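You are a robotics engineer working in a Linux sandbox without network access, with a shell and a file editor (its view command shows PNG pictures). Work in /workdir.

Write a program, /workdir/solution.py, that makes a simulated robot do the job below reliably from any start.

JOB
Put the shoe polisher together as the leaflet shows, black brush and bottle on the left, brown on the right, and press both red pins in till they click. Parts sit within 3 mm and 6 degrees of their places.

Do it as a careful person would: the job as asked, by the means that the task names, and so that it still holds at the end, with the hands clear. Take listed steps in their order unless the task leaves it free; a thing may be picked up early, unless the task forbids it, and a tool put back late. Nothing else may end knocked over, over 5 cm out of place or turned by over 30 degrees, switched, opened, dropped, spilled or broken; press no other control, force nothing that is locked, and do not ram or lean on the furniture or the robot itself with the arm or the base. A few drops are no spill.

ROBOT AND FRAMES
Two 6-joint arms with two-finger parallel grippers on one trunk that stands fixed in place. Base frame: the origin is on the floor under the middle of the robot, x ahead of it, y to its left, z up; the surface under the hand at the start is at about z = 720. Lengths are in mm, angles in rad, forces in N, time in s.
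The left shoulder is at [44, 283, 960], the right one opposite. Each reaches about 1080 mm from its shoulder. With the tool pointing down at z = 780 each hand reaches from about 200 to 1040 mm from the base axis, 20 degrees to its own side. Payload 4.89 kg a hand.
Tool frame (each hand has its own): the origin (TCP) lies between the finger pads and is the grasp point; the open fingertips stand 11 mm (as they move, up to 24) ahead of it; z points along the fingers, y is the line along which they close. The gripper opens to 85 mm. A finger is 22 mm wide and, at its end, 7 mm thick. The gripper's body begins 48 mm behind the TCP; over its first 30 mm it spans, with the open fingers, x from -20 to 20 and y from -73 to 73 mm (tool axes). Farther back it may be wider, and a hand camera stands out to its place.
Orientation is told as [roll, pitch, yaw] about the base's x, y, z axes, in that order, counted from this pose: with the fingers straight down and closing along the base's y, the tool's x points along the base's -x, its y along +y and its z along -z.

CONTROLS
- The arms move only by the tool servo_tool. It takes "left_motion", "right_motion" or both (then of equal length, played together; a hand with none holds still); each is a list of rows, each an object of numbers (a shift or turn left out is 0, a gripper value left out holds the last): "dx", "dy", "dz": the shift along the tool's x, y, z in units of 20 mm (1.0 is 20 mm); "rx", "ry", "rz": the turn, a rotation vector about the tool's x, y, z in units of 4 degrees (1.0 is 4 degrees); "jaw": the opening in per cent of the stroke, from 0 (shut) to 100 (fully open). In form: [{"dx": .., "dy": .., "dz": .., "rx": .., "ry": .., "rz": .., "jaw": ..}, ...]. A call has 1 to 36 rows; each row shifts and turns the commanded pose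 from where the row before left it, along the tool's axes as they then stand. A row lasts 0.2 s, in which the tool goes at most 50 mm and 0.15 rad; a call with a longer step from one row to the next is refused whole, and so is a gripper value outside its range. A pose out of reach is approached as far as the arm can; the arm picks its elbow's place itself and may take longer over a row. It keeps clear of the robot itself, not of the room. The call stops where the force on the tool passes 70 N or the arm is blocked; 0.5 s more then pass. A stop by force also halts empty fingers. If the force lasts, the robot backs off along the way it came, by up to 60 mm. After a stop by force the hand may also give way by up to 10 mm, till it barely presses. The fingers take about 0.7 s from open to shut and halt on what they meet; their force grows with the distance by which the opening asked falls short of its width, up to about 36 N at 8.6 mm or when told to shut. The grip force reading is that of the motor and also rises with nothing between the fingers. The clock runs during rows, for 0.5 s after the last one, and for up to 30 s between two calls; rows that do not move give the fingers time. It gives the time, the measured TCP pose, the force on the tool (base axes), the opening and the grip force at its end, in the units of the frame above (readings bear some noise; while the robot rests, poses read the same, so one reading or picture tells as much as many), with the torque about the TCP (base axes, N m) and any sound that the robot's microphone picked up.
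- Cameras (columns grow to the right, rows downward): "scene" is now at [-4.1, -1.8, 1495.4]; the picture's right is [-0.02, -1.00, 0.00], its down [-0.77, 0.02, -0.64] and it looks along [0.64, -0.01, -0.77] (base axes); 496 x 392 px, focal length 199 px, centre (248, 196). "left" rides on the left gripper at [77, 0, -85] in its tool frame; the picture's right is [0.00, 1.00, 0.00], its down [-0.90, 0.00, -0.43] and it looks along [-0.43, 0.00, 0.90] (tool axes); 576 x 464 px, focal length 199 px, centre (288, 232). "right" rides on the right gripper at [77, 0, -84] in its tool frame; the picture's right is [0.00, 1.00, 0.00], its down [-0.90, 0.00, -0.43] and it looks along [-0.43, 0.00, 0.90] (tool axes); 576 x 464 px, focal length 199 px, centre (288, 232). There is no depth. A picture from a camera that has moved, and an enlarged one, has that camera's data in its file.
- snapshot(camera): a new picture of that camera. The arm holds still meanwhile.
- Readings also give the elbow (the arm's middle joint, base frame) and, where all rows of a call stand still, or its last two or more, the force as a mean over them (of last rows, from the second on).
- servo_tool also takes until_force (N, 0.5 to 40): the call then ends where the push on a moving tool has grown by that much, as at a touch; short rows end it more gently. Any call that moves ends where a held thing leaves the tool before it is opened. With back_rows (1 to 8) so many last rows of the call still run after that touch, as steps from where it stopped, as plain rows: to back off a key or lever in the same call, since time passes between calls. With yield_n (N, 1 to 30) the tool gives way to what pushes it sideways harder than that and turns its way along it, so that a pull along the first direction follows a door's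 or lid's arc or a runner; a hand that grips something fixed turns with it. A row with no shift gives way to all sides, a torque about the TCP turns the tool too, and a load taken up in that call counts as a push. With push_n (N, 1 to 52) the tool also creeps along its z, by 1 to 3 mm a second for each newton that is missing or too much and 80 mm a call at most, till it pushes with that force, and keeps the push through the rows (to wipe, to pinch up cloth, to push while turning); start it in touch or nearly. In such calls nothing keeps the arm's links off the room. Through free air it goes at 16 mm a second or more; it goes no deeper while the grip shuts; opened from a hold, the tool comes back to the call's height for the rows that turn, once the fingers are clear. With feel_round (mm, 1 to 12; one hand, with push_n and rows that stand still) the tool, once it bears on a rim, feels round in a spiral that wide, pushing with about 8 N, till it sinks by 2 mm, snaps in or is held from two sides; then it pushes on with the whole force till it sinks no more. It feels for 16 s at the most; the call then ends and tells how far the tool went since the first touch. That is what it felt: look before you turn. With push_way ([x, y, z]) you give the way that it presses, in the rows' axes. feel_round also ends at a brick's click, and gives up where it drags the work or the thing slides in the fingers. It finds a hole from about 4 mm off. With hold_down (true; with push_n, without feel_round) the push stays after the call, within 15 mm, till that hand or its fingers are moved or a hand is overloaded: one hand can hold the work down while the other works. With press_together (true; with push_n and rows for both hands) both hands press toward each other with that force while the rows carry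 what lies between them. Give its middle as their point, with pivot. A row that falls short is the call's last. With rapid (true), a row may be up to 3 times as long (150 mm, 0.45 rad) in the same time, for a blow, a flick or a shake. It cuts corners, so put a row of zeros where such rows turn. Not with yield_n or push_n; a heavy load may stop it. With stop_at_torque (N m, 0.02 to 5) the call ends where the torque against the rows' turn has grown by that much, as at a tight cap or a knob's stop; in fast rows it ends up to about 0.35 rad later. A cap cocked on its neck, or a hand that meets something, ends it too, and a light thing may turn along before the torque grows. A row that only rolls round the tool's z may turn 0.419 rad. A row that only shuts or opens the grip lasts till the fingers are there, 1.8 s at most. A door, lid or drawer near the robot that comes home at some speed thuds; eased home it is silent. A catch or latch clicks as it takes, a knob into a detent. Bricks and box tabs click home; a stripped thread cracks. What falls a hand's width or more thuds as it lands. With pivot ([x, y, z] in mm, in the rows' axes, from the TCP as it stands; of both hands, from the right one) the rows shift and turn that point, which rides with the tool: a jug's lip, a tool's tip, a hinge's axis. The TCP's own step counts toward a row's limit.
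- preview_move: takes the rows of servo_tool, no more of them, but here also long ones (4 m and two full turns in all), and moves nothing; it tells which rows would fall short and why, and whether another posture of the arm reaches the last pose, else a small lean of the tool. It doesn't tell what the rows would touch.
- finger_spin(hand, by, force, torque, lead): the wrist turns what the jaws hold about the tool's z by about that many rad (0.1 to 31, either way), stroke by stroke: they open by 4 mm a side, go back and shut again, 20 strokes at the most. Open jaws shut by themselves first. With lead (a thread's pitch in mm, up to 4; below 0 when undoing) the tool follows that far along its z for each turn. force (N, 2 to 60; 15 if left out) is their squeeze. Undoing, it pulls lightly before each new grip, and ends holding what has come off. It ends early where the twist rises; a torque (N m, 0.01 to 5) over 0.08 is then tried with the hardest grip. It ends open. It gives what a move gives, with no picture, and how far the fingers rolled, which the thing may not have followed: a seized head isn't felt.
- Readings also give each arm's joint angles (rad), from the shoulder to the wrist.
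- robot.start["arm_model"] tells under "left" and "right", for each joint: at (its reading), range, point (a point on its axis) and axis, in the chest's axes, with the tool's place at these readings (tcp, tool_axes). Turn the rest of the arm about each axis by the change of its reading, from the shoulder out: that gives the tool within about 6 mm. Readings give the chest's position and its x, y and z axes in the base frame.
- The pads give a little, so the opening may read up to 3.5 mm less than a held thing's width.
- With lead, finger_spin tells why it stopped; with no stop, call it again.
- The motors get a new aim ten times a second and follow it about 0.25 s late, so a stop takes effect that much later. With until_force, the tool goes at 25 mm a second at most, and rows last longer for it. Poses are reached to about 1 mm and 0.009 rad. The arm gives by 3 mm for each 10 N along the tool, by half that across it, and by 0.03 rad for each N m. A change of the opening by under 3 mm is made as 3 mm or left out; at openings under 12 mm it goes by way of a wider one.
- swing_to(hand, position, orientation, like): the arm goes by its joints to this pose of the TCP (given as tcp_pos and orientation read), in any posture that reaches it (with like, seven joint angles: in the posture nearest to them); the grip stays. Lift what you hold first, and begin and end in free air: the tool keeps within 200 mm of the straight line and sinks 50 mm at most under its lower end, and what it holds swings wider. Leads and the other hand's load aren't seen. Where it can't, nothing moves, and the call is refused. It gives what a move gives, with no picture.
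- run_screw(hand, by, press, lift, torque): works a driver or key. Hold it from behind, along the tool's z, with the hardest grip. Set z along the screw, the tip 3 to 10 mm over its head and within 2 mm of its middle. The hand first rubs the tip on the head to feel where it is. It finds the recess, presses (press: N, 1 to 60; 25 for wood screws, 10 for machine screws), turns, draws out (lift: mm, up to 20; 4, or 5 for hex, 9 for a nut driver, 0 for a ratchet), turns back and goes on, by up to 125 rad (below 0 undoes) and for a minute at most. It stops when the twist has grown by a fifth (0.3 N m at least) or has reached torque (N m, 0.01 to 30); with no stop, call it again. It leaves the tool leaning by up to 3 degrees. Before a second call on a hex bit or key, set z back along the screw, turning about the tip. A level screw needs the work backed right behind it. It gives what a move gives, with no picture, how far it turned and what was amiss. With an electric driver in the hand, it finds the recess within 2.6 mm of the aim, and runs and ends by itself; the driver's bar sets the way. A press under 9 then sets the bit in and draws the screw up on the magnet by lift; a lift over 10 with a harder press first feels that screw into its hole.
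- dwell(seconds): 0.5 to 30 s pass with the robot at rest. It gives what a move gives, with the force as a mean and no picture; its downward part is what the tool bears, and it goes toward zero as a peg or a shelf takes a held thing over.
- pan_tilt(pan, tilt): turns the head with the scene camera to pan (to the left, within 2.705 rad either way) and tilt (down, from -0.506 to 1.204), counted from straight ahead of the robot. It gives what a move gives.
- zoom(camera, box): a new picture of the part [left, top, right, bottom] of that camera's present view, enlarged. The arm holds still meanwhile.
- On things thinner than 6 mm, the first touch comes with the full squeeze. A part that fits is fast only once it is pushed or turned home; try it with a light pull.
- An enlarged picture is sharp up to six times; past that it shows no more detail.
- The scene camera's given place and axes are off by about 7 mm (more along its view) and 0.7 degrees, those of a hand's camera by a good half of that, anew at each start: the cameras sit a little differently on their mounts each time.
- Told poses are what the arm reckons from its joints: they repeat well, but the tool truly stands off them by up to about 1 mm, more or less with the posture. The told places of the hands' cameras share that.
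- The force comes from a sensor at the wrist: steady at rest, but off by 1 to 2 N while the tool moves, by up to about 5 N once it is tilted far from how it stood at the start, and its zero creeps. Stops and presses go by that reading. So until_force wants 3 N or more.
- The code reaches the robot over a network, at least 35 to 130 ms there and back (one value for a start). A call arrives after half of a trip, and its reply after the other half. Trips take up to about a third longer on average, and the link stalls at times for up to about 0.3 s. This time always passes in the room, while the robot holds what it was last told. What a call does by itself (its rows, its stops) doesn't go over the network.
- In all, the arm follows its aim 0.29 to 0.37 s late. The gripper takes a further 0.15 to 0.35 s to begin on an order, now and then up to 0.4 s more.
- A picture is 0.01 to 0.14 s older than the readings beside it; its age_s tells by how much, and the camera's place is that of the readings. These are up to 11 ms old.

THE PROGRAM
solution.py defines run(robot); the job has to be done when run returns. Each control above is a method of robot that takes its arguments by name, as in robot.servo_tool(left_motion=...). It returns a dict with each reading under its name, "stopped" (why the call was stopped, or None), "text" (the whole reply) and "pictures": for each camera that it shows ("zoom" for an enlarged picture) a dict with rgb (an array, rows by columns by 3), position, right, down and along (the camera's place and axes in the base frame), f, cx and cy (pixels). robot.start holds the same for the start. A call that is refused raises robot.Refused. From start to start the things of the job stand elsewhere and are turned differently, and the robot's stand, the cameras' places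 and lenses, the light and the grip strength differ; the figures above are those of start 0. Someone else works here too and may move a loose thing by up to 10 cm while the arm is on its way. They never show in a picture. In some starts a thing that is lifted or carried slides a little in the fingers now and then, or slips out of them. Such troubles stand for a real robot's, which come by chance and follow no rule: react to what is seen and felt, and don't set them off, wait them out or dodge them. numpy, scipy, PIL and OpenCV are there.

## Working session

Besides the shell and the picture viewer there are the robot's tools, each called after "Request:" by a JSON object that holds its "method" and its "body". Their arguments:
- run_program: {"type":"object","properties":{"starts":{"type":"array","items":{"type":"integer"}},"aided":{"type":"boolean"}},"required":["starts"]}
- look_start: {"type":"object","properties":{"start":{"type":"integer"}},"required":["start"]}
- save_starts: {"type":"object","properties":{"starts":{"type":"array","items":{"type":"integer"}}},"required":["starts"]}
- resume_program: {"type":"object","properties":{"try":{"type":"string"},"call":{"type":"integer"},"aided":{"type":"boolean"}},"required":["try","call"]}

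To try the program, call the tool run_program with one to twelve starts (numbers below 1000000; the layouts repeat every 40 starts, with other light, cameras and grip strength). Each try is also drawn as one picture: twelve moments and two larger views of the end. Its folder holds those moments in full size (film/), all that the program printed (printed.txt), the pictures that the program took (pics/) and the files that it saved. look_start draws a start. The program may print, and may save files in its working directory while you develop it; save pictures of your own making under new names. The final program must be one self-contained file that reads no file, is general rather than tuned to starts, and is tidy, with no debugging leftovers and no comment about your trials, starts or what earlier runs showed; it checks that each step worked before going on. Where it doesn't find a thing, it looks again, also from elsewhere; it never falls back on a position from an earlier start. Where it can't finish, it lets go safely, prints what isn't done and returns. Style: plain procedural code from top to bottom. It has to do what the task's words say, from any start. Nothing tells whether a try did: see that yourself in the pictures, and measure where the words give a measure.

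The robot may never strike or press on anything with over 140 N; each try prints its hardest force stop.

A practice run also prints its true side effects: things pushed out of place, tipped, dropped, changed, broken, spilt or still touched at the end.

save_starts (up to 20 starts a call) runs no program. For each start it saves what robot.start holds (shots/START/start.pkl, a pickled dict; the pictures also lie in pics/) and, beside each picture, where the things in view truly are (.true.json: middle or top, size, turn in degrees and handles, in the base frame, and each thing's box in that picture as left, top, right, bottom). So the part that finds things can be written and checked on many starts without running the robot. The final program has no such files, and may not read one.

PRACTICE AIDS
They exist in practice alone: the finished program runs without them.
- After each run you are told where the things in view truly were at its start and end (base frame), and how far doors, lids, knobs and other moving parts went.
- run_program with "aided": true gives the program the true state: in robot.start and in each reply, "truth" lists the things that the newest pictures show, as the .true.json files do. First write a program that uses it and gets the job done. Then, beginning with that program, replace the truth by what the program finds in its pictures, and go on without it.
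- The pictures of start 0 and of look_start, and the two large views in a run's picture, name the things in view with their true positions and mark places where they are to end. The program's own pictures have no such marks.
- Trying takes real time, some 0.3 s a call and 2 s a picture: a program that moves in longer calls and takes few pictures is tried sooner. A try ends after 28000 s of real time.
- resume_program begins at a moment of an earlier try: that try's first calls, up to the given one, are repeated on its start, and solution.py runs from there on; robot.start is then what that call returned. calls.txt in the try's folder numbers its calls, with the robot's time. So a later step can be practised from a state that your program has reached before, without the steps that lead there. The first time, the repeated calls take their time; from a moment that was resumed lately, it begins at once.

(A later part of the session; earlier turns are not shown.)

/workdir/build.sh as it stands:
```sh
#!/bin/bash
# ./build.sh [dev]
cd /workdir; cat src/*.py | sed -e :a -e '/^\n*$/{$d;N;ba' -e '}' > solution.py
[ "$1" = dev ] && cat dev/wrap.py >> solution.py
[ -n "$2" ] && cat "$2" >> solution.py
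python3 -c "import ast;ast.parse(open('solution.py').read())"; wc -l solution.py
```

```bash
cd /workdir && cat src/40_table.py src/50_plan.py
```

```text
# ---------------------------------------------------------------- what is on the table

# In the order of search: what is found is masked out of the pictures for the smaller things after it.
KIT = {'leaflet': 2, 'guard': 2, 'buff': 2, 'black brush': 1, 'brown brush': 1, 'black bottle': 1,
       'brown bottle': 1, 'bowl': 1, 'nail brush': 1, 'spacer': 2, 'pin': 2, 'flange': 4, 'post': 2, 'stand': 2}
WORK_AREA = vec(-225, -580), vec(260, 560)
MAT_AREA = vec(-180, -440), vec(165, 440)
TABLE_AREA = vec(-225, -700), vec(260, 700)
BACK_AREA = vec(230, -560), vec(450, 400)
AREAS = {'leaflet': [BACK_AREA], 'guard': [WORK_AREA], 'pin': [WORK_AREA], 'bowl': [TABLE_AREA],
         'nail brush': [TABLE_AREA], 'post': [MAT_AREA], 'stand': [MAT_AREA]}

# Where a hand's camera looks from (for the left hand): its place, the tool's yaw, and its lean about x and y.
OUTLOOKS = (((0, 440, 330), -90, -15, 0), ((-30, 300, 350), 0, 0, 0), ((-240, 170, 270), 0, 0, -18),
            ((50, 110, 310), 0, 0, -20), ((-20, 70, 280), 90, 15, 0), ((20, 150, 260), -150, 0, 0))


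def new_thing(name, pose):
    thing = {'name': name, 'form': SHAPES[name], 'pose': pose, 'fitted': False, 'tried': []}
    state['things'].append(thing)
    if not any(np.linalg.norm(group['centre'][0, :2] - pose[:2, 3]) < 15 for group in state['cradles']):
        state['cradles'] += cradle(thing['form'], pose)
    return thing


def forget(thing):
    state['things'] = [other for other in state['things'] if other is not thing]


def known(*left_out):
    """The solids of all things but those named."""
    return [solids(thing['form']['blocks'], thing['pose']) for thing in state['things']
            if not any(thing is other for other in left_out)]


def obstacles(*left_out):
    return join(known(*left_out) + state['cradles'] + [solids([MAT, TABLE])])


def look(camera, point=None, radius=0.0, scale=1.0):
    """A picture enlarged round a point, or of all that lies ahead of the fingers."""
    lens = state['lens'][camera]
    size = lens['limit'] + 1
    middle, half = size * (0.5, 0.38), size * 0.38
    if point is not None:
        eye = viewpoint(lens) if camera == 'scene' else tool(camera) @ state['seat'][camera] @ state['mount'][camera]
        seen = apply(inv(eye), point)
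        depth = max(seen[2], 30)
        half = size * np.clip(radius * lens['f'] * np.linalg.norm(seen) / depth ** 2 / size[1], 1 / 12, 0.499)
        middle = project(lens, seen)
    middle = np.clip(middle, half, size - half)
    reply = state['robot'].zoom(camera=camera, box=[float(edge) for edge in (*(middle - half), *(middle + half))])
    view = develop(camera, next(iter(reply['pictures'].values())), scale)
    hands = HANDS if camera == 'scene' else [camera]
    view['screens'] = [solids(gripper_shape(gap(hand)), tool(hand)) for hand in hands]
    return view


def rebase(camera, change):
    """Moves the job's frame as one camera's arm reckons it."""
    state['base'][camera] = state['base'][camera] @ change
    if camera in HANDS:
        state['aim'][camera] = inv(change) @ state['aim'][camera]


def park(hand):
    spot = inv(state['base'][hand]) @ frame((400, SIDE[hand] * 600, 1100), DOWN)
    if np.linalg.norm(state['aim'][hand] - spot) > 10:
        travel(hand, spot)


def use(hand):
    park(HANDS[1 - HANDS.index(hand)])


def find_polisher():
    """Finds the polisher with the head's camera and makes its frame the frame of the job."""
    for hand in HANDS:
        park(hand)
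    for pan, tilt in ((0.0, 0.85), (0.3, 0.8), (-0.3, 0.8), (0.0, 1.05)):
        state['robot'].pan_tilt(pan=pan, tilt=tilt)
        state['lens']['scene'] = develop('scene', state['robot'].snapshot(camera='scene')['pictures']['scene'])
        view = look('scene', np.zeros(3), 480)
        for pose, _ in seek(SHAPES['polisher'], [view], [], (-330, -400), (330, 400)):
            level = frame((*pose[:2, 3], 0), swing(X, unit(pose[:3, 0] * (1, 1, 0))))
            for camera in state['base']:
                rebase(camera, level)
            new_thing('polisher', np.eye(4))
            return True
    return False


def calibrate(hand, views):
    """Fits the polisher's place and the seat of a hand's camera to views from several sides."""
    for span, reaches in ((35, (3,)), (8, (2.5, 2)), (0, (1.5, 1, 0.7, 0.5))):
        pose, support, seat = fit(SHAPES['polisher'], np.eye(4), views, (20, 20, 8, 0.3, 0.3, 3), span=span,
                                  reaches=reaches, mount_doubt=(4, 4, 4, 0.6, 0.6, 0.6))
        rebase(hand, pose)
        state['mount'][hand] = state['mount'][hand] @ seat
    return support > 0.5


def head_views():
    """Enlarged views of the whole table from the head, with both arms out of the way."""
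    for hand in HANDS:
        park(hand)
    return [look('scene', vec(0, across, 20), 200) for across in (0, 330, -350)] + [look('scene', vec(250, -80, 60), 480)]


def calibrate_head(views):
    state['base']['scene'] = state['base']['left'].copy()
    landmarks = shape(SHAPES['polisher']['blocks'] + [block(MAT['pose'][:3, 3] * (1, 1, 0), MAT['half'] * (1, 1, 0))], 14)
    for span, reaches in ((35, (5,)), (0, (5, 3, 2, 1.5))):
        seat = fit(landmarks, np.eye(4), views, np.zeros(6), span=span, reaches=reaches,
                   mount_doubt=(7, 7, 10, 0.8, 0.8, 0.8))[2]
        state['mount']['scene'] = state['mount']['scene'] @ seat


def tour(hand, outlooks, close_ups=None):
    """Takes a wide view from each outlook, and close-ups of the polisher if a list for them is given."""
    use(hand)
    side, views = SIDE[hand], []
    for place, yaw, roll, pitch in outlooks:
        axes = turn(X, side * roll) @ turn(Y, pitch) @ turn(Z, side * yaw) @ DOWN
        pose = frame(vec(*place) * (1, side, 1) - axes @ state['seat'][hand][:3, 3], axes)
        if posture(hand, pose) and travel(hand, pose, opening=85):
            views.append(look(hand))
            views[-1]['tool'] = state['base'][hand] @ tool(hand)
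            if close_ups is not None:
                close_ups.append(look(hand, vec(0, side * 60, 70), 115))
    return views


def missing(name):
    return KIT[name] - sum(thing['name'] == name for thing in state['things'])


def add_missing(names, views):
    """Searches the views for those of the named things that aren't all known."""
    behind_mat = [solids([block((270, 0, 8), (100, 600, 8))])]
    for name in names:
        for low, high in AREAS.get(name, [MAT_AREA, WORK_AREA]):
            others = known() + behind_mat * (name == 'stand')
            for pose, _ in seek(SHAPES[name], views, others, low, high, missing(name)) if missing(name) > 0 else ():
                new_thing(name, pose)


def survey():
    """Calibrates the cameras on the polisher and finds the kit."""
    views = []
    for hand in HANDS:
        close_ups = []
        for outlooks in (OUTLOOKS, [(vec(*place) + (-40, -30, 30), *rest) for place, *rest in OUTLOOKS]):
            wide = tour(hand, outlooks, close_ups)
            if calibrate(hand, close_ups):
                break
        else:
            return False
        for view in wide:
            view['screens'] = [solids(gripper_shape(85), inv(state['base'][hand]) @ view['tool'])]
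        views += wide
    from_head = head_views()
    calibrate_head(from_head)
    add_missing(KIT, views + from_head)
    return True


def search_again(name, near, wider):
    """Looks for a missing thing from the head and from a hand's outlooks; wider takes both hands."""
    hands = sorted(HANDS, key=lambda hand: -SIDE[hand] * near[1])[:1 + wider]
    offset = np.random.default_rng(int(state['reply']['time_s'])).uniform(-40, 40, 3) * (1, 1, 0)
    views = [view for hand in hands
             for view in tour(hand, [(offset + place, *rest) for place, *rest in OUTLOOKS[:5]])]
    add_missing([other for other in KIT if SHAPES[other]['kind'] != 'fixture'], views + head_views())


# ---------------------------------------------------------------- planning

MOST_LEAN = 62
STAND_OFF = 55.0
CRUISE = 100.0


def pinch(point, closing, pointing, width, across, deep, cost):
    """A grip whose point of contact lies `across` from the pads' middle and `deep` behind the fingertips."""
    axes = np.c_[np.cross(closing, pointing), closing, pointing]
    return {'pose': frame(point - axes @ vec(across, 0, fingertip(width) - deep), axes), 'width': width, 'cost': cost}


def pinches(point, closing, pointing, width, leans, offsets, depths, cost=0.0):
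    """Grips that lean about the closing direction; central and deep ones cost least."""
    return [pinch(point, sign * closing, turn(closing, lean) @ pointing, width, across, deep,
                  cost + 0.04 * abs(across) + 0.08 * (max(depths) - deep))
            for sign in (1, -1) for lean in leans for across in offsets for deep in depths]


@lru_cache(maxsize=None)
def grips(name):
    form, centre = SHAPES[name], np.zeros(3)
    if form['kind'] == 'ring' and form['radius'] > 30:
        found = pinches(centre, Z, X, form['thickness'], (0,), (0,), (-16, -21, -26))
    elif form['kind'] == 'ring':
        width = 1.94 * form['radius']
        found = pinches(centre, Y, X, width, (0, 7, -7, 14, -14, 25, -25), (0, 5, -5, 8, -8, 9.5, -9.5, 11, -11), (3, 5, 8))
        found += pinches(centre, Y, X, width, (45, -45), (0, 7, -7, 9, -9), (2, 4, 6), 0.5)
        found += pinches(centre, Y, X, width, (90, -90), (0,), (2.5, 6), 0.5)
    elif form['kind'] == 'pin':
        found = pinches(centre, Y, -Z, 14, (35, 45, 55), (5, -5, 7, -7, 8.5, -8.5), (2.5, 3.3, 4, 5))
        found += pinches(centre, Y, -Z, 14, (0, 90, 135), (0, 7, -7), (3, 5), 0.3)
        found += pinches(-10 * Z, Z, X, 36, (0,), (0, 4, -4, 7, -7), (3, 4.5), 1.0)
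    elif form['kind'] == 'bottle':
        found = pinches(6 * Z, Y, -Z, 33.5, (0, 20, 35, 50), (0,), (3, 10))
        found += pinches(29 * Z, Y, -Z, 20, (0, 25, 45), (0,), (6,), 1.0)
    else:
        handle, tongue = form['blocks'][-1]['pose'][:3, 3], form['blocks'][-2]['pose'][:3, 3]
        found = pinches(handle, Y, -Z, 36, range(-30, 91, 10), (0, 4, -4, 7, -7, 9, -9), (2, 3.5, 5.5))
        found += pinches(handle, X, -Z, 14, (0, 45, -45), (0,), (-2, 5.5), 0.6)
        found += pinches(tongue, Y, -X, 60, range(-20, 71, 10), (0, 4, -4, 8, -8), (0, 2, 4), 1.0)
    body = solids(form['blocks'])
    return [grip for grip in found if clearance(body, hand_cloud(grip['width'] + 6), grip['pose'], 2) > 0.8]


@lru_cache(maxsize=None)
def hand_cloud(opening):
    """Points on the hand's surface in the tool frame, closer together on the fingers."""
    points = []
    for piece in gripper_shape(opening):
        spacing = 4 if piece['half'][1] < 4 else 9 if piece['pose'][2, 3] > -70 else 16
        points += [solids([piece])['corners'][0], apply(piece['pose'], block_skin(piece, spacing)[:, :3]),
                   apply(piece['pose'], block_edges(piece, spacing)[:, 0])]
    return cloud(np.unique(np.vstack(points).round(2), axis=0))


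def room(hand, poses, opening, group, within=8.0):
    """The least distance of hand and arm from a group of solids; -99 where a pose is out of reach."""
    least = within
    for pose in poses:
        arm = posture(hand, pose)
        if not arm:
            return -99.0
        least = min(clearance(group, hand_cloud(opening), pose, least), distance(group, arm['joints']).min() - 58)
        if least < -1:
            break
    return least


def load_room(form, poses, group, within=8.0):
    return min(clearance(group, form['cloud'], pose, within) for pose in poses)


def backed(pose, length):
    return shifted(pose, -length * pose[:3, 2])


def lean_of(pose):
    return degrees_between(pose[:3, 2], -Z)


def twins(form, pose):
    """The poses in which a shape looks the same."""
    if form['kind'] == 'guard':
        return [pose]
    flips = (0, 180) if form['kind'] == 'ring' else (0,)
    level = pose[:3, :3] @ turn(Z, np.degrees(np.arctan2(-pose[2, 1], -pose[2, 0]))) if abs(pose[2, 2]) < 0.9 else pose[:3, :3]
    return np.array([frame(pose[:3, 3], level @ turn(X, flip) @ turn(Z, spin)) for flip in flips for spin in range(0, 360, 15)])


def stances(places, grip, like=None):
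    """(cost, the part's pose, the tool's pose) for each way to hold a part so, the most upright first."""
    tools = np.asarray(places) @ grip['pose']
    leans = np.degrees(np.arccos(np.clip(-tools[:, 2, 2], -1, 1)))
    costs = (leans / 50) ** 2 + 2 * tools[:, 2, 1] ** 2 + 0.05 * (tools[:, 0, 0] - tools[:, 1, 0] * np.sign(tools[:, 1, 3]))
    if like is not None:
        costs += 0.5 * np.linalg.norm(tools[:, :3, :3] - like[:3, :3], axis=(1, 2))
    return [(costs[k], places[k], tools[k]) for k in np.argsort(costs) if leans[k] < MOST_LEAN]


def tightness(space):
    return np.inf if space < -1 else 4 * max(0.7 - space, 0) + 0.3 * max(2.5 - space, 0) + 0.04 * (8 - space)


def cheapest(options, judge):
    """The best of options that come sorted by a lower bound of their cost."""
    best = {'cost': np.inf}
    for bound, *option in options:
        if bound + 0.25 >= best['cost']:
            break
        result = judge(*option)
        if result and bound + result['cost'] < best['cost']:
            best = dict(result, cost=bound + result['cost'])
    return best if best['cost'] < np.inf else None


def plan_pick(hand, thing, grip, options, around):
    """Where to take a thing with this grip, and how wide to open for it."""
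    everything = join([around, solids(thing['form']['blocks'], thing['pose'])])

    def judge(place, pose):
        closed = room(hand, [pose], grip['width'], around)
        if closed < -1 or not posture(hand, shifted(pose, 30 * Z)):
            return None
        way_in = [backed(pose, length) for length in (0, 7, 16, 30, STAND_OFF)]
        space, opening = max((room(hand, way_in, grip['width'] + extra, everything) + 0.02 * extra, grip['width'] + extra)
                             for extra in (16, 8))
        failures = sum(was == hand and np.linalg.norm(tried[:3, 3] - pose[:3, 3]) < 12 and
                       np.linalg.norm(tried[:3, :3] - pose[:3, :3]) < 0.4 for was, tried in thing['tried'])
        return {'cost': tightness(min(closed, space - 0.3)) + 1.5 * failures, 'from': place, 'pick': pose, 'opening': opening}

    return cheapest(options, judge)


def plan_put(hand, form, goal, grip, options, around):
    """How to bring a part home with this grip and get the fingers away again."""
    everything = join([around, solids(form['blocks'], goal['pose'])])

    def judge(place, pose):
        way_in = [shifted(pose, -goal['way'] * length) for length in np.linspace(0, goal['travel'], 5)]
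        closed = room(hand, way_in, grip['width'], around)
        if closed < -1 or not posture(hand, shifted(way_in[-1], 25 * Z)):
            return None
        way_out = [backed(pose, length) for length in (0, 7, 16, 30, STAND_OFF)]
        space, opening = max((room(hand, way_out, grip['width'] + extra, everything) + 0.02 * extra, grip['width'] + extra)
                             for extra in (12, 7, 4.5))
        return {'cost': tightness(min(closed, space + 1)), 'to': place, 'put': pose, 'release': opening}

    return cheapest(options, judge)


def lift_way(thing, *left_out):
    """A direction in which a thing comes free of the others, or None."""
    group = join(known(thing, *left_out))
    for way in [Z] + [unit(Z + slant * turn(Z, angle) @ X) for slant in (0.6, 2) for angle in range(0, 360, 45)]:
        if load_room(thing['form'], [shifted(thing['pose'], way * length) for length in (8, 16, 30, 45)], group) > 0.5:
            return way
        if thing['form']['kind'] == 'ring' and cradle(thing['form'], thing['pose']):
            return None
    return None


def plan(thing, goal, left_out=(), hands=HANDS, like=None):
    """The best hand and grip for taking a thing to its goal, or None; a pick near the pose `like` is preferred."""
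    form, lift = thing['form'], lift_way(thing, *left_out)
    loose = [other for other in state['things'] if is_loose(other) and not any(other is out for out in (thing, *left_out))]
    way_in = [shifted(goal['pose'], -goal['way'] * length) for length in np.linspace(0, goal['travel'], 5)]
    if lift is None or any(load_room(form, way_in, solids(other['form']['blocks'], other['pose'])) < 3 for other in loose):
        return None
    around, sources, targets = obstacles(thing, *left_out), twins(form, thing['pose']), twins(form, goal['pose'])
    options = []
    for grip in grips(thing['name']):
        picks, puts = stances(sources, grip, like), stances(targets, grip)
        for hand in hands if picks and puts else ():
            across = max(-SIDE[hand] * (thing['pose'][1, 3] + goal['pose'][1, 3]), 0) / 300
            options.append((grip['cost'] + across + picks[0][0] + puts[0][0], hand, grip, picks, puts))

    def judge(hand, grip, picks, puts):
        pick = plan_pick(hand, thing, grip, picks, around)
        put = pick and plan_put(hand, form, goal, grip, puts, around)
        return put and {**pick, **put, 'hand': hand, 'grip': grip, 'lift': lift, 'goal': goal,
                        'cost': pick['cost'] - picks[0][0] + put['cost'] - puts[0][0]}

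    return cheapest(sorted(options, key=lambda option: option[0]), judge)


def is_loose(thing):
    return not thing['fitted'] and thing['form']['kind'] not in ('fixture', 'polisher')


def route(hand, end, opening, load=None):
    """Way points from the tool's pose to another that keep the hand and its load off everything."""
    start, group = state['aim'][hand], obstacles(*[load[0]] if load else [])
    home = apply(inv(state['base'][hand]), SHOULDER * (1, SIDE[hand], 1))

    def space(pose):
        least = room(hand, [pose], opening, group, 22)
        return min(least, load_room(load[0]['form'], [pose @ load[1]], group, 22)) if load else least

    def lowest(pose):
        points = hand_cloud(opening)['bunches'].reshape(-1, 3)
        return apply(pose, np.vstack([points, apply(load[1], load[0]['form']['hull'])]) if load else points)[:, 2].min()

    ends = [(pose[:3, 3], max(space(pose), 0)) for pose in (start, end)]
    far = np.linalg.norm(start[:2, 3] - end[:2, 3]) > 130
    rises = [max(CRUISE - lowest(pose), 0) * far for pose in (start, end)]
    ways = [(height, pull) for pull in (0, 70, 140) for height in (0, 40, 80, 130, 190)]
    best = (-np.inf, [end])
    for height, pull in ways if max(rises) else [(None, 0)] + ways:
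        points = [end]
        if height is not None:
            level = min(start[2, 3] + rises[0], end[2, 3] + rises[1]) + height
            points = [shifted(pose, max(level - pose[2, 3], rise) * Z + pull * unit((home - pose[:3, 3]) * (1, 1, 0)))
                      for pose, rise in zip((start, end), rises)] + points
        worst = 0.0
        for first, second in zip([start] + points, points):
            for pose in between(hand, first, second, 16):
                wanted = min([20.0] + [near - 1 + 0.1 * max(np.linalg.norm(pose[:3, 3] - spot) - 40, 0) +
                                       0.4 * np.linalg.norm(pose[:2, 3] - spot[:2]) for spot, near in ends])
                worst = min(worst, space(pose) - wanted)
                if worst <= best[0]:
                    break
        if worst > best[0]:
            best = (worst, points)
        if worst > -0.5:
            break
    return best[1]


def travel(hand, end, opening=None, load=None):
    """Goes to a pose by a free way; tells whether it got there."""
    widest = round(max(gap(hand), opening or 0))
    stopped = move(hand, *route(hand, end, widest, load), opening=opening, rest=2)
    miss = inv(end) @ tool(hand)
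    return not stopped and np.linalg.norm(miss[:3, 3]) < 4 and np.linalg.norm(log(miss[:3, :3])) < 0.04
```

```bash
cd /workdir && cat src/60_job.py
```

```text
# ---------------------------------------------------------------- handling

def goal_at(pose, way, depth, push=10.0, lead=8.0):
    """A place for a part: it goes there along `way`, the last `depth` mm of it inside or onto its seat."""
    return {'pose': pose, 'way': way, 'depth': depth, 'travel': depth + lead, 'push': push}


def misplacement(form, pose, goal):
    """How far a part is from a goal pose, in mm and degrees."""
    if form['kind'] == 'guard':
        angle = np.degrees(np.linalg.norm(log(pose[:3, :3].T @ goal[:3, :3])))
    else:
        angle = degrees_between(pose[:3, 2], goal[:3, 2])
    return np.linalg.norm(pose[:3, 3] - goal[:3, 3]), min(angle, 180 - angle) if form['kind'] == 'ring' else angle


def close_look(hand, thing):
    """An enlarged view of a thing; a coarse one of a brush, in which the bristles merge into one outline."""
    return look(hand, thing['pose'][:3, 3], 1.25 * thing['form']['size'] + 18, 0.25 if 'brush' in thing['name'] else 1.0)


def side_view(hand, thing, pose, opening=None):
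    """Goes to a place beside and behind a tool pose and looks at a thing from there."""
    around = obstacles()
    places = [shifted(backed(pose, back), pose[:3, 1] * aside + Z * rise)
              for back, rise in ((45, 0), (25, 45), (70, -15)) for aside in (65, -65, 40, -40)]
    for place in sorted(places, key=lambda place: -room(hand, [place], round(gap(hand)), around, 20))[:2]:
        if posture(hand, place) and travel(hand, place, opening):
            return [close_look(hand, thing)]
    return []


def confirm(thing, views):
    """Updates a thing's pose from close views; tells whether it is there."""
    form, others = thing['form'], known(thing)
    pose, mark = settle(form, thing['pose'], views, others, (3, 3, 3, 5, 5, 5))
    if mark < SURE:
        spot = thing['pose'][:2, 3]
        rivals = [settle(form, thing['pose'], views, others, (6, 6, 4, 6, 6, 6), span=10)]
        rivals += seek(form, views, others, spot - 0.6 * form['size'], spot + 0.6 * form['size']) if not thing['fitted'] else []
        pose, mark = max([(pose, mark + 0.02)] + rivals, key=lambda pair: pair[1])
    if mark > FAIR and cradle(form, pose):
        level = swing(pose[:3, 2], unit(pose[:3, 2] * (1, 1, 0))) @ pose[:3, :3]
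        pose = frame((*pose[:2, 3], ground(pose[:3, 3]) + 0.97 * form['radius']), level)
        pose = settle(form, pose, views, others, (3, 3, 0.15, 1, 1, 4), basis=frame(axes=level.T))[0]
    if mark > FAIR:
        thing['pose'] = pose
    return mark > FAIR


def approach(thing, job):
    """Goes over a thing and measures it from close by. Returns the plan as it then is, or None."""
    hand = job['hand']
    use(hand)
    views = side_view(hand, thing, backed(job['pick'], STAND_OFF), job['opening'])
    for _ in range(3):
        above = backed(job['pick'], STAND_OFF)
        if not travel(hand, above, job['opening']):
            thing['tried'].append((hand, job['pick']))
            return None
        views = views[-1:] + [close_look(hand, thing)]
        if not confirm(thing, views):
            forget(thing)
            return None
        job = plan(thing, job['goal'], hands=[hand], like=above)
        if not job:
            return None
        change = inv(above) @ backed(job['pick'], STAND_OFF)
        if np.linalg.norm(change[:3, 3]) < 25 and np.linalg.norm(log(change[:3, :3])) < 0.3:
            return job
    return None


def take(thing, job):
    """Grips a thing and lifts it; notes in the plan how it sits in the hand, and tells whether it does."""
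    hand, pick, width = job['hand'], job['pick'], job['grip']['width']
    thing['tried'].append((hand, pick))
    move(hand, backed(pick, 35), opening=job['opening'], rest=3 * (abs(gap(hand) - job['opening']) > 3))
    blocked = move(hand, backed(pick, 8), step=6, until_force=6) or move(hand, pick, step=2.5, until_force=6)
    if np.linalg.norm(tool(hand)[:3, 3] - pick[:3, 3]) < 3 or not blocked:
        set_jaw(hand, 0)
        if abs(gap(hand) - width + 0.5) < 3.2:
            planned, found = inv(job['grip']['pose']), inv(tool(hand)) @ job['from']
            job['held'] = shifted(planned, (found - planned)[:3, 3] * (1, 0, 1))
            job['width'] = gap(hand)
            snagged = move(hand, shifted(state['aim'][hand], 30 * job['lift']), step=5, until_force=20)
            if not snagged and holding(job):
                thing['tried'].pop()
                return True
            move(hand, pick, step=4, until_force=6)
        set_jaw(hand, job['opening'])
    move(hand, backed(state['aim'][hand], STAND_OFF))
    return False


def holding(job):
    return abs(gap(job['hand']) - job['width']) < 3


def measure_held(thing, job):
    """Finds how the part now sits in the fingers."""
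    hand, form = job['hand'], thing['form']
    now = tool(hand)
    thing['pose'] = now @ job['held']
    view = close_look(hand, thing)
    pads = inv(job['held']) @ frame(Z * (fingertip(job['width']) - 6))
    pose, mark = max((settle(form, thing['pose'], [view], known(thing), (2, 0.2, 2, 0.3, 6, 0.3), span, pads)
                      for span in (0, 9)), key=lambda pair: pair[1])
    if mark > 0.4 and ('brush' not in thing['name'] or np.linalg.norm(pose[:3, 3] - thing['pose'][:3, 3]) > 4):
        job['held'] = inv(now) @ pose
    return view


def tool_for(thing, job):
    """The tool pose that sets the held part at its goal."""
    place = job['to']
    if thing['form']['kind'] != 'guard':
        rest = place[:3, :3].T @ job['put'][:3, :3] @ job['held'][:3, :3]
        place = place @ frame(axes=exp(Z * np.arctan2(rest[1, 0] - rest[0, 1], rest[0, 0] + rest[1, 1])))
    return place @ inv(job['held'])


def push_home(hand, home, goal):
    """Pushes along the goal's way, easing any side load; returns how far short of home the tool stopped."""
    way = goal['way']
    for firmness in (1, 1, 1.5, 2):
        start = state['aim'][hand]
        lengths = [(home[:3, 3] - start[:3, 3]) @ way]
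        while lengths[-1] > -3:
            lengths.append(lengths[-1] - (2 if abs(lengths[-1] - goal['depth']) < 7 or lengths[-1] < 7 else 5))
        play(hand, [shifted(start, way * (lengths[0] - length)) for length in lengths[1:]],
             until_force=firmness * goal['push'])
        short = (home[:3, 3] - tool(hand)[:3, 3]) @ way
        if not 1.5 < short < goal['depth'] - 6:
            break
        force = vec(*state['reply'][hand + '_contact_force'])
        move(hand, shifted(state['aim'][hand], 0.25 * (force - way * (way @ force))))
    return short


def bring_home(thing, job):
    """Carries the held part to its goal and pushes it in; tells whether it went in."""
    hand, goal = job['hand'], job['goal']
    way = goal['way']
    measure_held(thing, job)
    for attempt in range(4):
        ready = shifted(tool_for(thing, job), -way * goal['travel'])
        if not travel(hand, ready, load=(thing, job['held'])) or not holding(job):
            if holding(job):
                continue
            return False
        view = measure_held(thing, job)
        offset = fit(SHAPES['polisher'], np.eye(4), [view], (0.7, 0.7, 0.7, 0, 0, 0), known()[1:], reaches=(1.5, 1, 0.7))[0]
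        home = offset @ tool_for(thing, job)
        move(hand, shifted(home, -way * goal['travel']), rest=1)
        short = push_home(hand, home, goal)
        if goal['depth'] and short > goal['depth'] - 6 and holding(job):
            here = state['aim'][hand]
            play(hand, [here] * 2, push_n=goal['push'], feel_round=4, push_way=[float(v) for v in way @ here[:3, :3]])
            short = push_home(hand, home, goal)
        if not holding(job):
            return False
        if short < max(goal['depth'] - 6, 0) or not goal['depth']:
            thing['pose'] = tool(hand) @ job['held']
            return True
        move(hand, shifted(state['aim'][hand], -way * (goal['travel'] - short)), step=8)
    return False


def let_go(job):
    hand = job['hand']
    set_jaw(hand, job['release'])
    move(hand, backed(state['aim'][hand], 20), step=7)
    move(hand, backed(state['aim'][hand], STAND_OFF - 20), rest=2)


def lay_down(thing, job):
    """Puts a part that wouldn't go in back where it was taken."""
    hand = job['hand']
    travel(hand, shifted(job['pick'], 30 * job['lift']), load=(thing, job['held']))
    move(hand, job['pick'], step=3, until_force=6)
    thing['pose'] = tool(hand) @ job['held']
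    let_go(dict(job, release=job['opening']))


def transfer(thing, job):
    """Takes a thing to the goal of a plan; tells whether it was set there."""
    job = approach(thing, job)
    if not job or not take(thing, job):
        return False
    if bring_home(thing, job):
        let_go(job)
        return job
    if holding(job):
        lay_down(thing, job)
    else:
        print(f"The {thing['name']} slipped out of the fingers.")
        forget(thing)
    return False


def free_places(thing):
    """Poses in which a thing could lie on the mat clear of everything, the roomiest first."""
    form = thing['form']
    lanes = solids([block((0, 0, 60), (75, 300, 60))])
    group = join(known(thing) + state['cradles'] + [lanes])
    found = []
    for x in range(-170, 160, 15):
        for y in range(-420, 421, 30):
            for yaw in range(0, 360, 45 if form['kind'] != 'bottle' else 360):
                pose = frame((x, y, 0), turn(Z, yaw)) @ form['rests'][form['kind'] == 'ring']
                placed = apply(pose, form['hull'])
                if over(MAT, placed[placed[:, 2] < 4] * 1.03).all():
                    space = clearance(group, form['cloud'], pose, 45)
                    if space > 8:
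                        found.append((np.linalg.norm(pose[:2, 3] - thing['pose'][:2, 3]) / 40 + x / 15 - space, yaw, pose))
    return sorted(found, key=lambda entry: entry[0])


def set_aside(thing, goal):
    """Lays a thing down on a free part of the mat, in a way from which it can be taken to its goal later."""
    if not plan(thing, goal_at(shifted(thing['pose'], 150 * Z), -Z, 0)):
        return None
    tested, fallback = [], None
    for _, yaw, pose in free_places(thing):
        if len(tested) > 40 or any(was == yaw and np.linalg.norm(pose - other) < 110 for was, other in tested):
            continue
        tested.append((yaw, pose))
        loose = [other for other in state['things'] if is_loose(other) and other['form']['kind'] == 'guard']
        later = plan(dict(thing, pose=pose, tried=[]), goal, [thing] + loose)
        job = later and plan(thing, goal_at(pose, -Z, 0, 5, 20))
        if job and (not fallback or job['cost'] + later['cost'] < fallback[0]):
            fallback = job['cost'] + later['cost'], job
        if fallback and fallback[0] < 3 + 0.15 * len(tested):
            break
    return fallback and fallback[1]


def next_move(things, goal, goals):
    """The thing to take next and its plan: one of `things` to the goal, or else something out of the way."""
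    jobs = []
    for thing in sorted(things, key=lambda thing: np.linalg.norm(thing['pose'][:3, 3] - goal['pose'][:3, 3])):
        job = plan(thing, goal)
        if job and job['cost'] < 3.2:
            return thing, job
        jobs += [(thing, job)] if job else []
        neighbours = [other for other in state['things'] if is_loose(other) and other is not thing and
                      other['form']['kind'] != 'ring' and
                      min(np.linalg.norm(other['pose'][:2, 3] - pose[:2, 3]) for pose in (thing['pose'], goal['pose'])) < 220]
        neighbours.sort(key=lambda other: np.linalg.norm(other['pose'][:2, 3] - thing['pose'][:2, 3]))
        for group in [[other] for other in neighbours] + [neighbours] * (len(neighbours) > 1):
            freed = plan(thing, goal, group)
            if freed and (not job or freed['cost'] < job['cost'] - 1):
                for other in group:
                    aside = set_aside(other, goals(other))
                    if aside:
                        return other, aside
        if job and job['cost'] < 6:
            return thing, job
        aside = set_aside(thing, goal)
        if aside:
            return thing, aside
    return jobs[0] if jobs else (None, None)


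# ---------------------------------------------------------------- the job

def leaflet_steps():
    """The parts in the leaflet's order, each as (name, side, goal)."""
    steps, reach = [], COLLAR
    for left, right in (('flange',) * 2, ('black brush', 'brown brush'), ('spacer',) * 2, ('buff',) * 2, ('flange',) * 2):
        thickness = SHAPES[left]['thickness']
        for name, side in ((left, 1), (right, -1)):
            pose = frame((0, side * (reach + thickness / 2), SHAFT_HEIGHT), ALONG_Y)
            steps.append((name, side, goal_at(pose, -side * Y, SHAFT_END - reach)))
        reach += thickness
    steps += [('pin', side, goal_at(frame(PIN_HOLE * (1, side, 1) + 18 * Z), -Z, 10, 6, 6)) for side in (1, -1)]
    steps += [(name, side, goal_at(frame(WELL * (1, side, 1) + 19 * Z), -Z, 18))
              for name, side in (('black bottle', 1), ('brown bottle', -1))]
    return steps + [('guard', side, goal_at(frame(SOCKET * (1, side, 1) - 17 * Z + GUARD_MIDDLE), -Z, 17))
                    for side in (1, -1)]


def press_pin(hand, thing, side):
    """Presses a pin that stands in its hole down with the shut fingers; tells whether it clicked."""
    top = PIN_HOLE * (1, side, 1) + 16 * Z
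    around = obstacles(thing)
    poses = [frame(top - axes[:, 2] * fingertip(0), axes)
             for axes in (turn(Z, side * yaw) @ DOWN for yaw in (-90, 90, 0, -45, 45))]
    pose = max(poses, key=lambda pose: room(hand, [pose, backed(pose, 45)], 0, around, 4))
    travel(hand, backed(pose, 45), opening=0)
    state['heard'] = ''
    move(hand, backed(pose, 16))
    move(hand, backed(pose, -14), step=1.5, until_force=35)
    move(hand, backed(pose, 45), opening=40, rest=2)
    return 'snap' in state['heard'] or 'click' in state['heard']


def fit_part(name, side, goal, steps):
    """Gets one part of this name to its goal, whatever it takes; tells whether it is seen there."""
    def goals(thing):
        return min((step[2] for step in steps if step[0] == thing['name']),
                   key=lambda other: np.linalg.norm(other['pose'][:3, 3] - thing['pose'][:3, 3]))

    searches = 0
    for _ in range(12):
        things = [thing for thing in state['things'] if thing['name'] == name and not thing['fitted']]
        wanted = sum(step[0] == name for step in steps)
        if len(things) < wanted and not any(thing['pose'][1, 3] * side > 0 for thing in things) and searches < 1 or not things:
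            if searches == 3:
                return False
            search_again(name, goal['pose'][:3, 3], searches > 0)
            searches += 1
            continue
        thing, job = next_move(things, goal, goals)
        if not job:
            return False
        job = transfer(thing, job)
        if not job or job['goal'] is not goal:
            continue
        hand, thing['fitted'] = job['hand'], len(steps)
        if name == 'pin':
            press_pin(hand, thing, side)
            thing['pose'] = frame(PIN_HOLE * (1, side, 1) + 8 * Z)
        views = [close_look(hand, thing)]
        if confirm(thing, views + side_view(hand, thing, state['aim'][hand])):
            print(name, side, 'off by', np.round(misplacement(thing['form'], thing['pose'], goal['pose']), 1))
        else:
            print(name, side, 'not confirmed')
        if thing['form']['kind'] == 'ring':
            thing['pose'] = goal['pose']
        return True
    return False


def begin(robot):
    """Starts with the job's frame on the table under the hands, till the polisher is found."""
    start = robot.start
    cameras = HANDS + ('scene',)
    state.clear()
    state.update(robot=robot, reply=start, heard='', things=[], cradles=[],
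                 base={camera: frame((700, 0, 729)) for camera in cameras},
                 mount={camera: np.eye(4) for camera in cameras},
                 lens={camera: develop(camera, start['pictures'][camera]) for camera in cameras})
    state['aim'] = {hand: tool(hand) for hand in HANDS}
    state['seat'] = {hand: inv(tool(hand)) @ viewpoint(state['lens'][hand]) for hand in HANDS}


def run(robot):
    begin(robot)
    if not find_polisher() or not survey():
        print('Not done: the polisher could not be found, so nothing was fitted.')
        return
    assemble(leaflet_steps())


def assemble(steps):
    while steps and fit_part(*steps[0], steps):
        steps.pop(0)
    for hand in HANDS:
        park(hand)
    for name, side, _ in steps:
        print(f"Not done: the {name} on the {'left' if side > 0 else 'right'} is not fitted.")
```

```bash
cd /workdir && ls dev runs && cat dev/wrap.py dev/off.py dev/tr.sh dev/sub.py dev/resume.py dev/v.py dev/t_plan.py
```

```text
dev:
cal.pkl
dbg.py
m_body.py
m_body2.py
m_grip.py
m_guard.py
m_parts.py
meas.py
mini.py
off.py
q.pkl
q2.pkl
resume.py
show.py
sub.py
t_dbg.py
t_plan.py
t_survey.py
t_world.py
tr.sh
v.py
world1.pkl
world12.pkl
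world14.pkl
world15.pkl
world16.pkl
world18.pkl
world19.pkl
world3.pkl
world4.pkl
world6.pkl
world7.pkl
world8.pkl
wrap.py

runs:
002_start0
003_start0
004_start0
005_start0
006_start0
007_start2
008_start2
009_start1
009_start12
009_start14
009_start15
009_start16
009_start18
009_start19
009_start3
009_start4
009_start6
009_start7
009_start8
010_start2
011_start2
012_start2
013_start2
014_start2
015_start2


# ======================= development wrapper (never part of the final program)
import pickle, sys, traceback, time as _time
LOG, TRACE = [], []
np.set_printoptions(suppress=True, precision=1, linewidth=200)
NAME = {'metal flange': 'flange', 'black brush wheel': 'black brush', 'brown brush wheel': 'brown brush', 'yellow spacer': 'spacer',
        'felt buff': 'buff', 'black cream bottle': 'black bottle', 'brown cream bottle': 'brown bottle',
        'green splash guard': 'guard', 'red locking pin': 'pin'}
DEV = {'truth': None, 'calls': 0}


def note(*a):
    TRACE.append(f"[{DEV['calls']:4d} {state['reply']['time_s']:6.1f}] " + ' '.join(str(x) for x in a))


def snapshot_state():
    return {'base': {k: v.copy() for k, v in state['base'].items()}, 'mount': {k: v.copy() for k, v in state['mount'].items()},
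            'seat': state.get('seat'), 'calls': DEV['calls'], 'M': DEV.get('M'),
            'lens': {k: {n: v[n] for n in ('camera', 'told', 'f', 'centre', 'limit')} for k, v in state['lens'].items()}, 'aim': dict(state.get('aim', {})), 'cradles': list(state['cradles']),
            'reply': {k: v for k, v in state['reply'].items() if k not in ('pictures', 'truth')},
            'things': [{k: (list(v) if k == 'tried' else v) for k, v in t.items() if k != 'form'} for t in state['things']]}


class Spy:
    def __init__(self, robot):
        self._r = robot; self.start = robot.start; self.Refused = robot.Refused

    def __getattr__(self, name):
        f = getattr(self._r, name)
        def call(**kw):
            DEV['calls'] += 1
            r = f(**kw)
            if r.get('truth') and r.get('pictures'): DEV['truth'] = r['truth']
            if name == 'zoom': DEV['pic'] = next(iter(r['pictures'].values()))
            return r
        return call


def truth_near(thing, pose=None):
    pose = thing['pose'] if pose is None else pose
    T = [t for t in DEV['truth'] or [] if NAME.get(t['name']) == thing['name']]
    if not T: return ''
    p = pose[:3, 3] if thing['name'] != 'pin' else apply(pose, -10 * Z)
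    M = state['base']['left'][:3, 3].copy(); M[2] = 729
    if 'M' not in DEV:
        F = np.array([t['centre'] for t in DEV.get('first', []) if 'spacer' in t['name']])
        DEV['M'] = vec(F[:, 0].mean() + 15, F[:, 1].mean(), 729) if len(F) == 2 else M
    M = DEV['M']
    t = min(T, key=lambda t: np.linalg.norm(vec(*t['centre']) - M - p))
    return f"(truth-est {vec(*t['centre']) - M - p} tilt {t.get('tilt')})"


def wrap(name):
    def deco(g):
        f = globals()[name]
        globals()[name] = lambda *a, **k: g(f, *a, **k)
    return deco


def caller():
    return '<'.join([fr.name for fr in traceback.extract_stack() if fr.name not in ('_', '<lambda>', 'caller', 'run', 'call', '<module>', '<listcomp>', '<genexpr>', 'move', 'play')][::-1][:3])


@wrap('look')
def _(f, camera, *a, **k):
    view = f(camera, *a, **k)
    pic = dict(DEV['pic']); pic['rgb'] = np.asarray(pic['rgb'], np.uint8)
    LOG.append({**pic, 'tag': caller(), 'hand': camera, 'truth': DEV['truth'], 'state': snapshot_state(), 'screens': view['screens'], 'scale': view['f'] / pic['f']})
    view['index'] = len(LOG) - 1
    if camera == 'scene' and len([t for t in DEV['truth'] or [] if 'spacer' in t['name']]) == 2: DEV.setdefault('first', DEV['truth'])
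    note('look', len(LOG) - 1, camera, LOG[-1]['tag'])
    return view


@wrap('play')
def _(f, hand, poses, opening=None, **options):
    out = f(hand, poses, opening, **options); r = state['reply']
    extra = [l for l in r['text'].split('\n') if not l.startswith(('left', 'right', 'chest', 'head', 'time_s', 'The last', 'truth')) and l.strip()]
    note(' ', hand[0], caller(), len(poses), 'rows', '' if opening is None else f'jaw{opening:.0f}', ' '.join(f'{k[:5]}={v}' for k, v in options.items() if k != 'push_way'), 'p', tool(hand)[:3, 3], 'miss', tool(hand)[:3, 3] - poses[-1][:3, 3],
         'F', r[hand + '_contact_force'], 'gap', gap(hand), ' | '.join(extra).replace('the force on the tool changed by as much as was asked; the commanded pose now lies on the row', 'F').replace("'s line, as far as the tool got", '')[:400])
    return out


@wrap('confirm')
def _(f, thing, views, *a, **k):
    was = thing['pose']; out = f(thing, views, *a, **k)
    mark = settle(thing['form'], thing['pose'], views, known(thing), (1, 1, 1, 1, 1, 1))[1]
    note('confirm', thing['name'], [v.get('index') for v in views], out, f'mark {mark:.2f}', thing['pose'][:3, 3], 'moved', thing['pose'][:3, 3] - was[:3, 3], 'axis', (thing['pose'][:3, 2] * 100).round(), truth_near(thing))
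    return out


@wrap('measure_held')
def _(f, thing, job, *a, **k):
    was = job['held']; out = f(thing, job, *a, **k)
    note('held', thing['name'], 'change', job['held'][:3, 3] - was[:3, 3], np.degrees(log(job['held'][:3, :3] @ was[:3, :3].T)), truth_near(thing, tool(job['hand']) @ job['held']))
    return out


@wrap('next_move')
def _(f, *a, **k):
    t = _time.process_time(); snap = snapshot_state(); thing, job = f(*a, **k)
    PLANS.append(snap)
    note('PLAN', len(PLANS) - 1, f'{_time.process_time() - t:.1f}s', thing and (thing['name'], thing['pose'][:3, 3]),
         job and (job['hand'], f"cost {job['cost']:.1f} lean {lean_of(job['pick']):.0f}/{lean_of(job['put']):.0f} to", job['to'][:3, 3], 'grip', inv(job['grip']['pose'])[:3, 3], job['opening'], job['release']))
    return thing, job


PLANS = []


@wrap('add_missing')
def _(f, *a, **k):
    t = _time.process_time(); had = list(state['things']); f(*a, **k)
    note('FOUND', f'{_time.process_time() - t:.1f}s', 'missing', {n: c - sum(t['name'] == n for t in state['things']) for n, c in KIT.items() if c != sum(t['name'] == n for t in state['things'])})
    DEV['truth'] = LOG[-1]['truth']
    for thing in state['things']:
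        if not any(thing is h for h in had): note('     ', thing['name'], thing['pose'][:3, 3], (thing['pose'][:3, 2] * 100).round(), truth_near(thing))


_print = print
def print(*a):
    note('PRINT', *a)
    if DEV.setdefault('printed', []).append(1) or len(DEV['printed']) < 5: _print(*a)


@wrap('run')
def _(f, robot):
    try:
        globals().get('MAIN', f)(Spy(robot))
    except BaseException:
        TRACE.append(traceback.format_exc()); _print(traceback.format_exc()[-1500:])
    open('trace.txt', 'w').write('\n'.join(TRACE) + '\n')
    pickle.dump({'pics': LOG, 'plans': PLANS, 'end': snapshot_state()}, open('log.pkl', 'wb'))
"""Offline helpers: exec the sources and draw overlays."""
import glob, pickle, sys, time
sys.path.insert(0,'/workdir/dev')
from show import montage
for f in sorted(glob.glob('/workdir/src/*.py')): exec(compile(open(f).read(),f,'exec'))
np.set_printoptions(suppress=True,precision=2,linewidth=160)
STARTS=[1,3,4,6,7,8,12,14,15,16,18,19]
def load(s): return pickle.load(open(f'/workdir/runs/009_start{s}/log.pkl','rb'))
def true_machine(L):
    F=np.array([t['centre'] for t in L[0]['truth'] if 'spacer' in t['name']]+[t['centre'] for p in L for t in p['truth'] if 'spacer' in t['name']])
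    return vec(np.median(F[:,0])+15,(F[:,1].max()+F[:,1].min())/2,729)
def overlay(view,items,crop=None):
    im=np.ascontiguousarray(view['rgb'].astype(np.uint8)); allp=[]
    for form,pose,*rest in items:
        e=visible_edges(form,pose,view,rest[0] if rest else [])
        if not len(e): continue
        px=project(view,apply(inv(viewpoint(view))@pose,e[:,0])); allp.append(px)
    k=1
    if crop and allp:
        a=np.vstack(allp); c=(a.max(0)+a.min(0))/2; h=(a.max(0)-a.min(0)).max()*0.65+6; k=crop/2/h
        im=cv2.warpAffine(im,np.array([[k,0,crop/2-k*c[0]],[0,k,crop/2-k*c[1]]]),(crop,crop),flags=cv2.INTER_CUBIC); allp=[(p-c)*k+crop/2 for p in allp]
    elif crop: return np.zeros((crop,crop,3),np.uint8)
    for px in allp:
        for p in px: cv2.circle(im,tuple(np.round(p*8).astype(int).tolist()),9,(255,0,255),-1,cv2.LINE_AA,3)
    return im
NAME={'metal flange':'flange','black brush wheel':'black brush','brown brush wheel':'brown brush','yellow spacer':'spacer','felt buff':'buff','black cream bottle':'black bottle','brown cream bottle':'brown bottle','green splash guard':'guard','red locking pin':'pin'}
def views_of(L,tags):
    V=[]
    for p in L:
        if p['tag'] in tags:
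            v=develop(p['hand'],p)
            if p['hand']!='scene': v['screens']=[solids(gripper_shape(p['gap']),inv(state['base'][p['hand']])@frame(p['tcp'],p['R']))]
            V.append(v)
    return V
def openrun(run):
    global RUN
    RUN=pickle.load(open(glob.glob(f'/workdir/runs/{run}*/log.pkl')[0],'rb')); return RUN
def restore(s):
    state.update({k:(dict(v) if isinstance(v,dict) else v) for k,v in s.items() if k!='things'}); state['cradles']=list(s['cradles'])
    state['things']=[dict(t,form=SHAPES[t['name']],tried=list(t['tried'])) for t in s['things']]
def view_at(i):
    p=RUN['pics'][i]; v=develop(p['hand'],p,p.get('scale',1.0)); v['screens']=p['screens']; v['index']=i; return v
def drawn(i,after=None,names=None):
    """Picture i with the things as known at picture `after`."""
    pics=RUN['pics']; after=i+1 if after is None else after
    restore(pics[after]['state'] if after<len(pics) else RUN['end']); v=develop(pics[i]['hand'],pics[i]); v['screens']=pics[i]['screens']
    return overlay(v,[(t['form'],t['pose'],known(t)) for t in state['things'] if not names or t['name'] in names])
def thing_near(name,p): return min((t for t in state['things'] if t['name']==name),key=lambda t:np.linalg.norm(t['pose'][:3,3]-p))
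#!/bin/bash
# tr.sh RUN [all] : compact trace
f=$(ls -d /workdir/runs/$1*/ | head -1)trace.txt
if [ "$2" = all ]; then awk -v a=$3 -v b=$4 '{n=substr($0,2,4)+0; if(n>=a&&n<=b) print}' $f | sed 's/  */ /g; s/array//g' | cut -c1-${5:-230}
else grep -E 'PLAN|PRINT|confirm |held |FOUND|stopped|Error|File|sound|slip|left the' $f | sed 's/  */ /g; s/array//g' | cut -c1-${2:-190}; fi
def sub(p,*pairs):
    s=open(p).read()
    for a,b in pairs:
        assert s.count(a)==1,(p,s.count(a),a); s=s.replace(a,b)
    open(p,'w').write(s)
def swap(p,start,end,new):
    s=open(p).read(); a=s.index(start); b=s.index(end,a) if end else len(s)
    open(p,'w').write(s[:a]+new+s[b:])
"""resume.py RUN PLAN [extra.py]: builds solution.py so that it goes on from that plan of that run; prints the call number."""
import sys, pickle, glob, base64, zlib, subprocess
d=glob.glob(f'/workdir/runs/{sys.argv[1]}*/')[0]
s=pickle.load(open(d+'log.pkl','rb'))['plans'][int(sys.argv[2])]
blob=base64.b64encode(zlib.compress(pickle.dumps(s))).decode()
open('/workdir/v/resume_part.py','w').write(f'''
import base64, zlib
def resumed(robot):
    s = pickle.loads(zlib.decompress(base64.b64decode("{blob}")))
    state.clear(); state.update(s); state.update(robot=robot, reply=robot.start, heard='')
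    state['things'] = [dict(t, form=SHAPES[t['name']]) for t in s['things']]
    DEV['calls'] = s['calls']
    if s['M'] is not None: DEV['M'] = s['M']
    go()
def go():
    assemble(leaflet_steps()[sum(bool(t['fitted']) for t in state['things']):])
MAIN = resumed
'''+(open(sys.argv[3]).read() if len(sys.argv)>3 else ''))
subprocess.run(['/workdir/build.sh','dev','/workdir/v/resume_part.py']); print(d,'call',s['calls'])
"""v.py RUN cols scale i[:after] ... -> v/a.png (prefix r for raw)"""
exec(open('/workdir/dev/off.py').read())
openrun(sys.argv[1]); ims=[]
for a in sys.argv[4:]:
    if a[0]=='r': ims.append(RUN['pics'][int(a[1:])]['rgb'])
    else: ims.append(drawn(*map(int,a.split(':'))))
montage(ims,'/workdir/v/a.png',int(sys.argv[2]),float(sys.argv[3]),sys.argv[4:])
"""Plans the whole job on cached worlds."""
exec(open('/workdir/dev/off.py').read())
for s in map(int,sys.argv[1:]):
    W,B=pickle.load(open(f'/workdir/dev/world{s}.pkl','rb')); state.update(base=B,things=[],cradles=[])
    for n,p in W: new_thing(n,p)
    steps=leaflet_steps(); out=f'{s} x{B["left"][0,3]:.0f}:'; T=time.time()
    goals=lambda thing: min((st[2] for st in steps if st[0]==thing['name']),key=lambda o:np.linalg.norm(o['pose'][:3,3]-thing['pose'][:3,3]))
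    while steps:
        name,side,goal=steps[0]
        for k in range(4):
            t=time.time(); things=[t for t in state['things'] if t['name']==name and not t['fitted']]
            thing,job=next_move(things,goal,goals) if things else (None,None); t=time.time()-t
            if not job: out+=f' {name[:7]}:NONE({len(things)},{t:.0f}s)'; break
            thing['pose']=job['to']; d=f"{job['hand'][0]}{job['cost']:.1f}"+(f"/{lean_of(job['pick']):.0f}/{lean_of(job['put']):.0f}" if job['cost']>.9 else '')+(f"({t:.0f}s)" if t>2 else '')
            if job['goal'] is goal: thing['fitted']=True; out+=f" {name[:2]}:{d}"; break
            out+=f" [{thing['name']} aside {d} to {job['to'][:2,3]}]"
        steps.pop(0)
    print(out,f'{time.time()-T:.0f}s',flush=True)
```

```bash
cd /workdir && ./build.sh dev
```

```text
1707 solution.py
```

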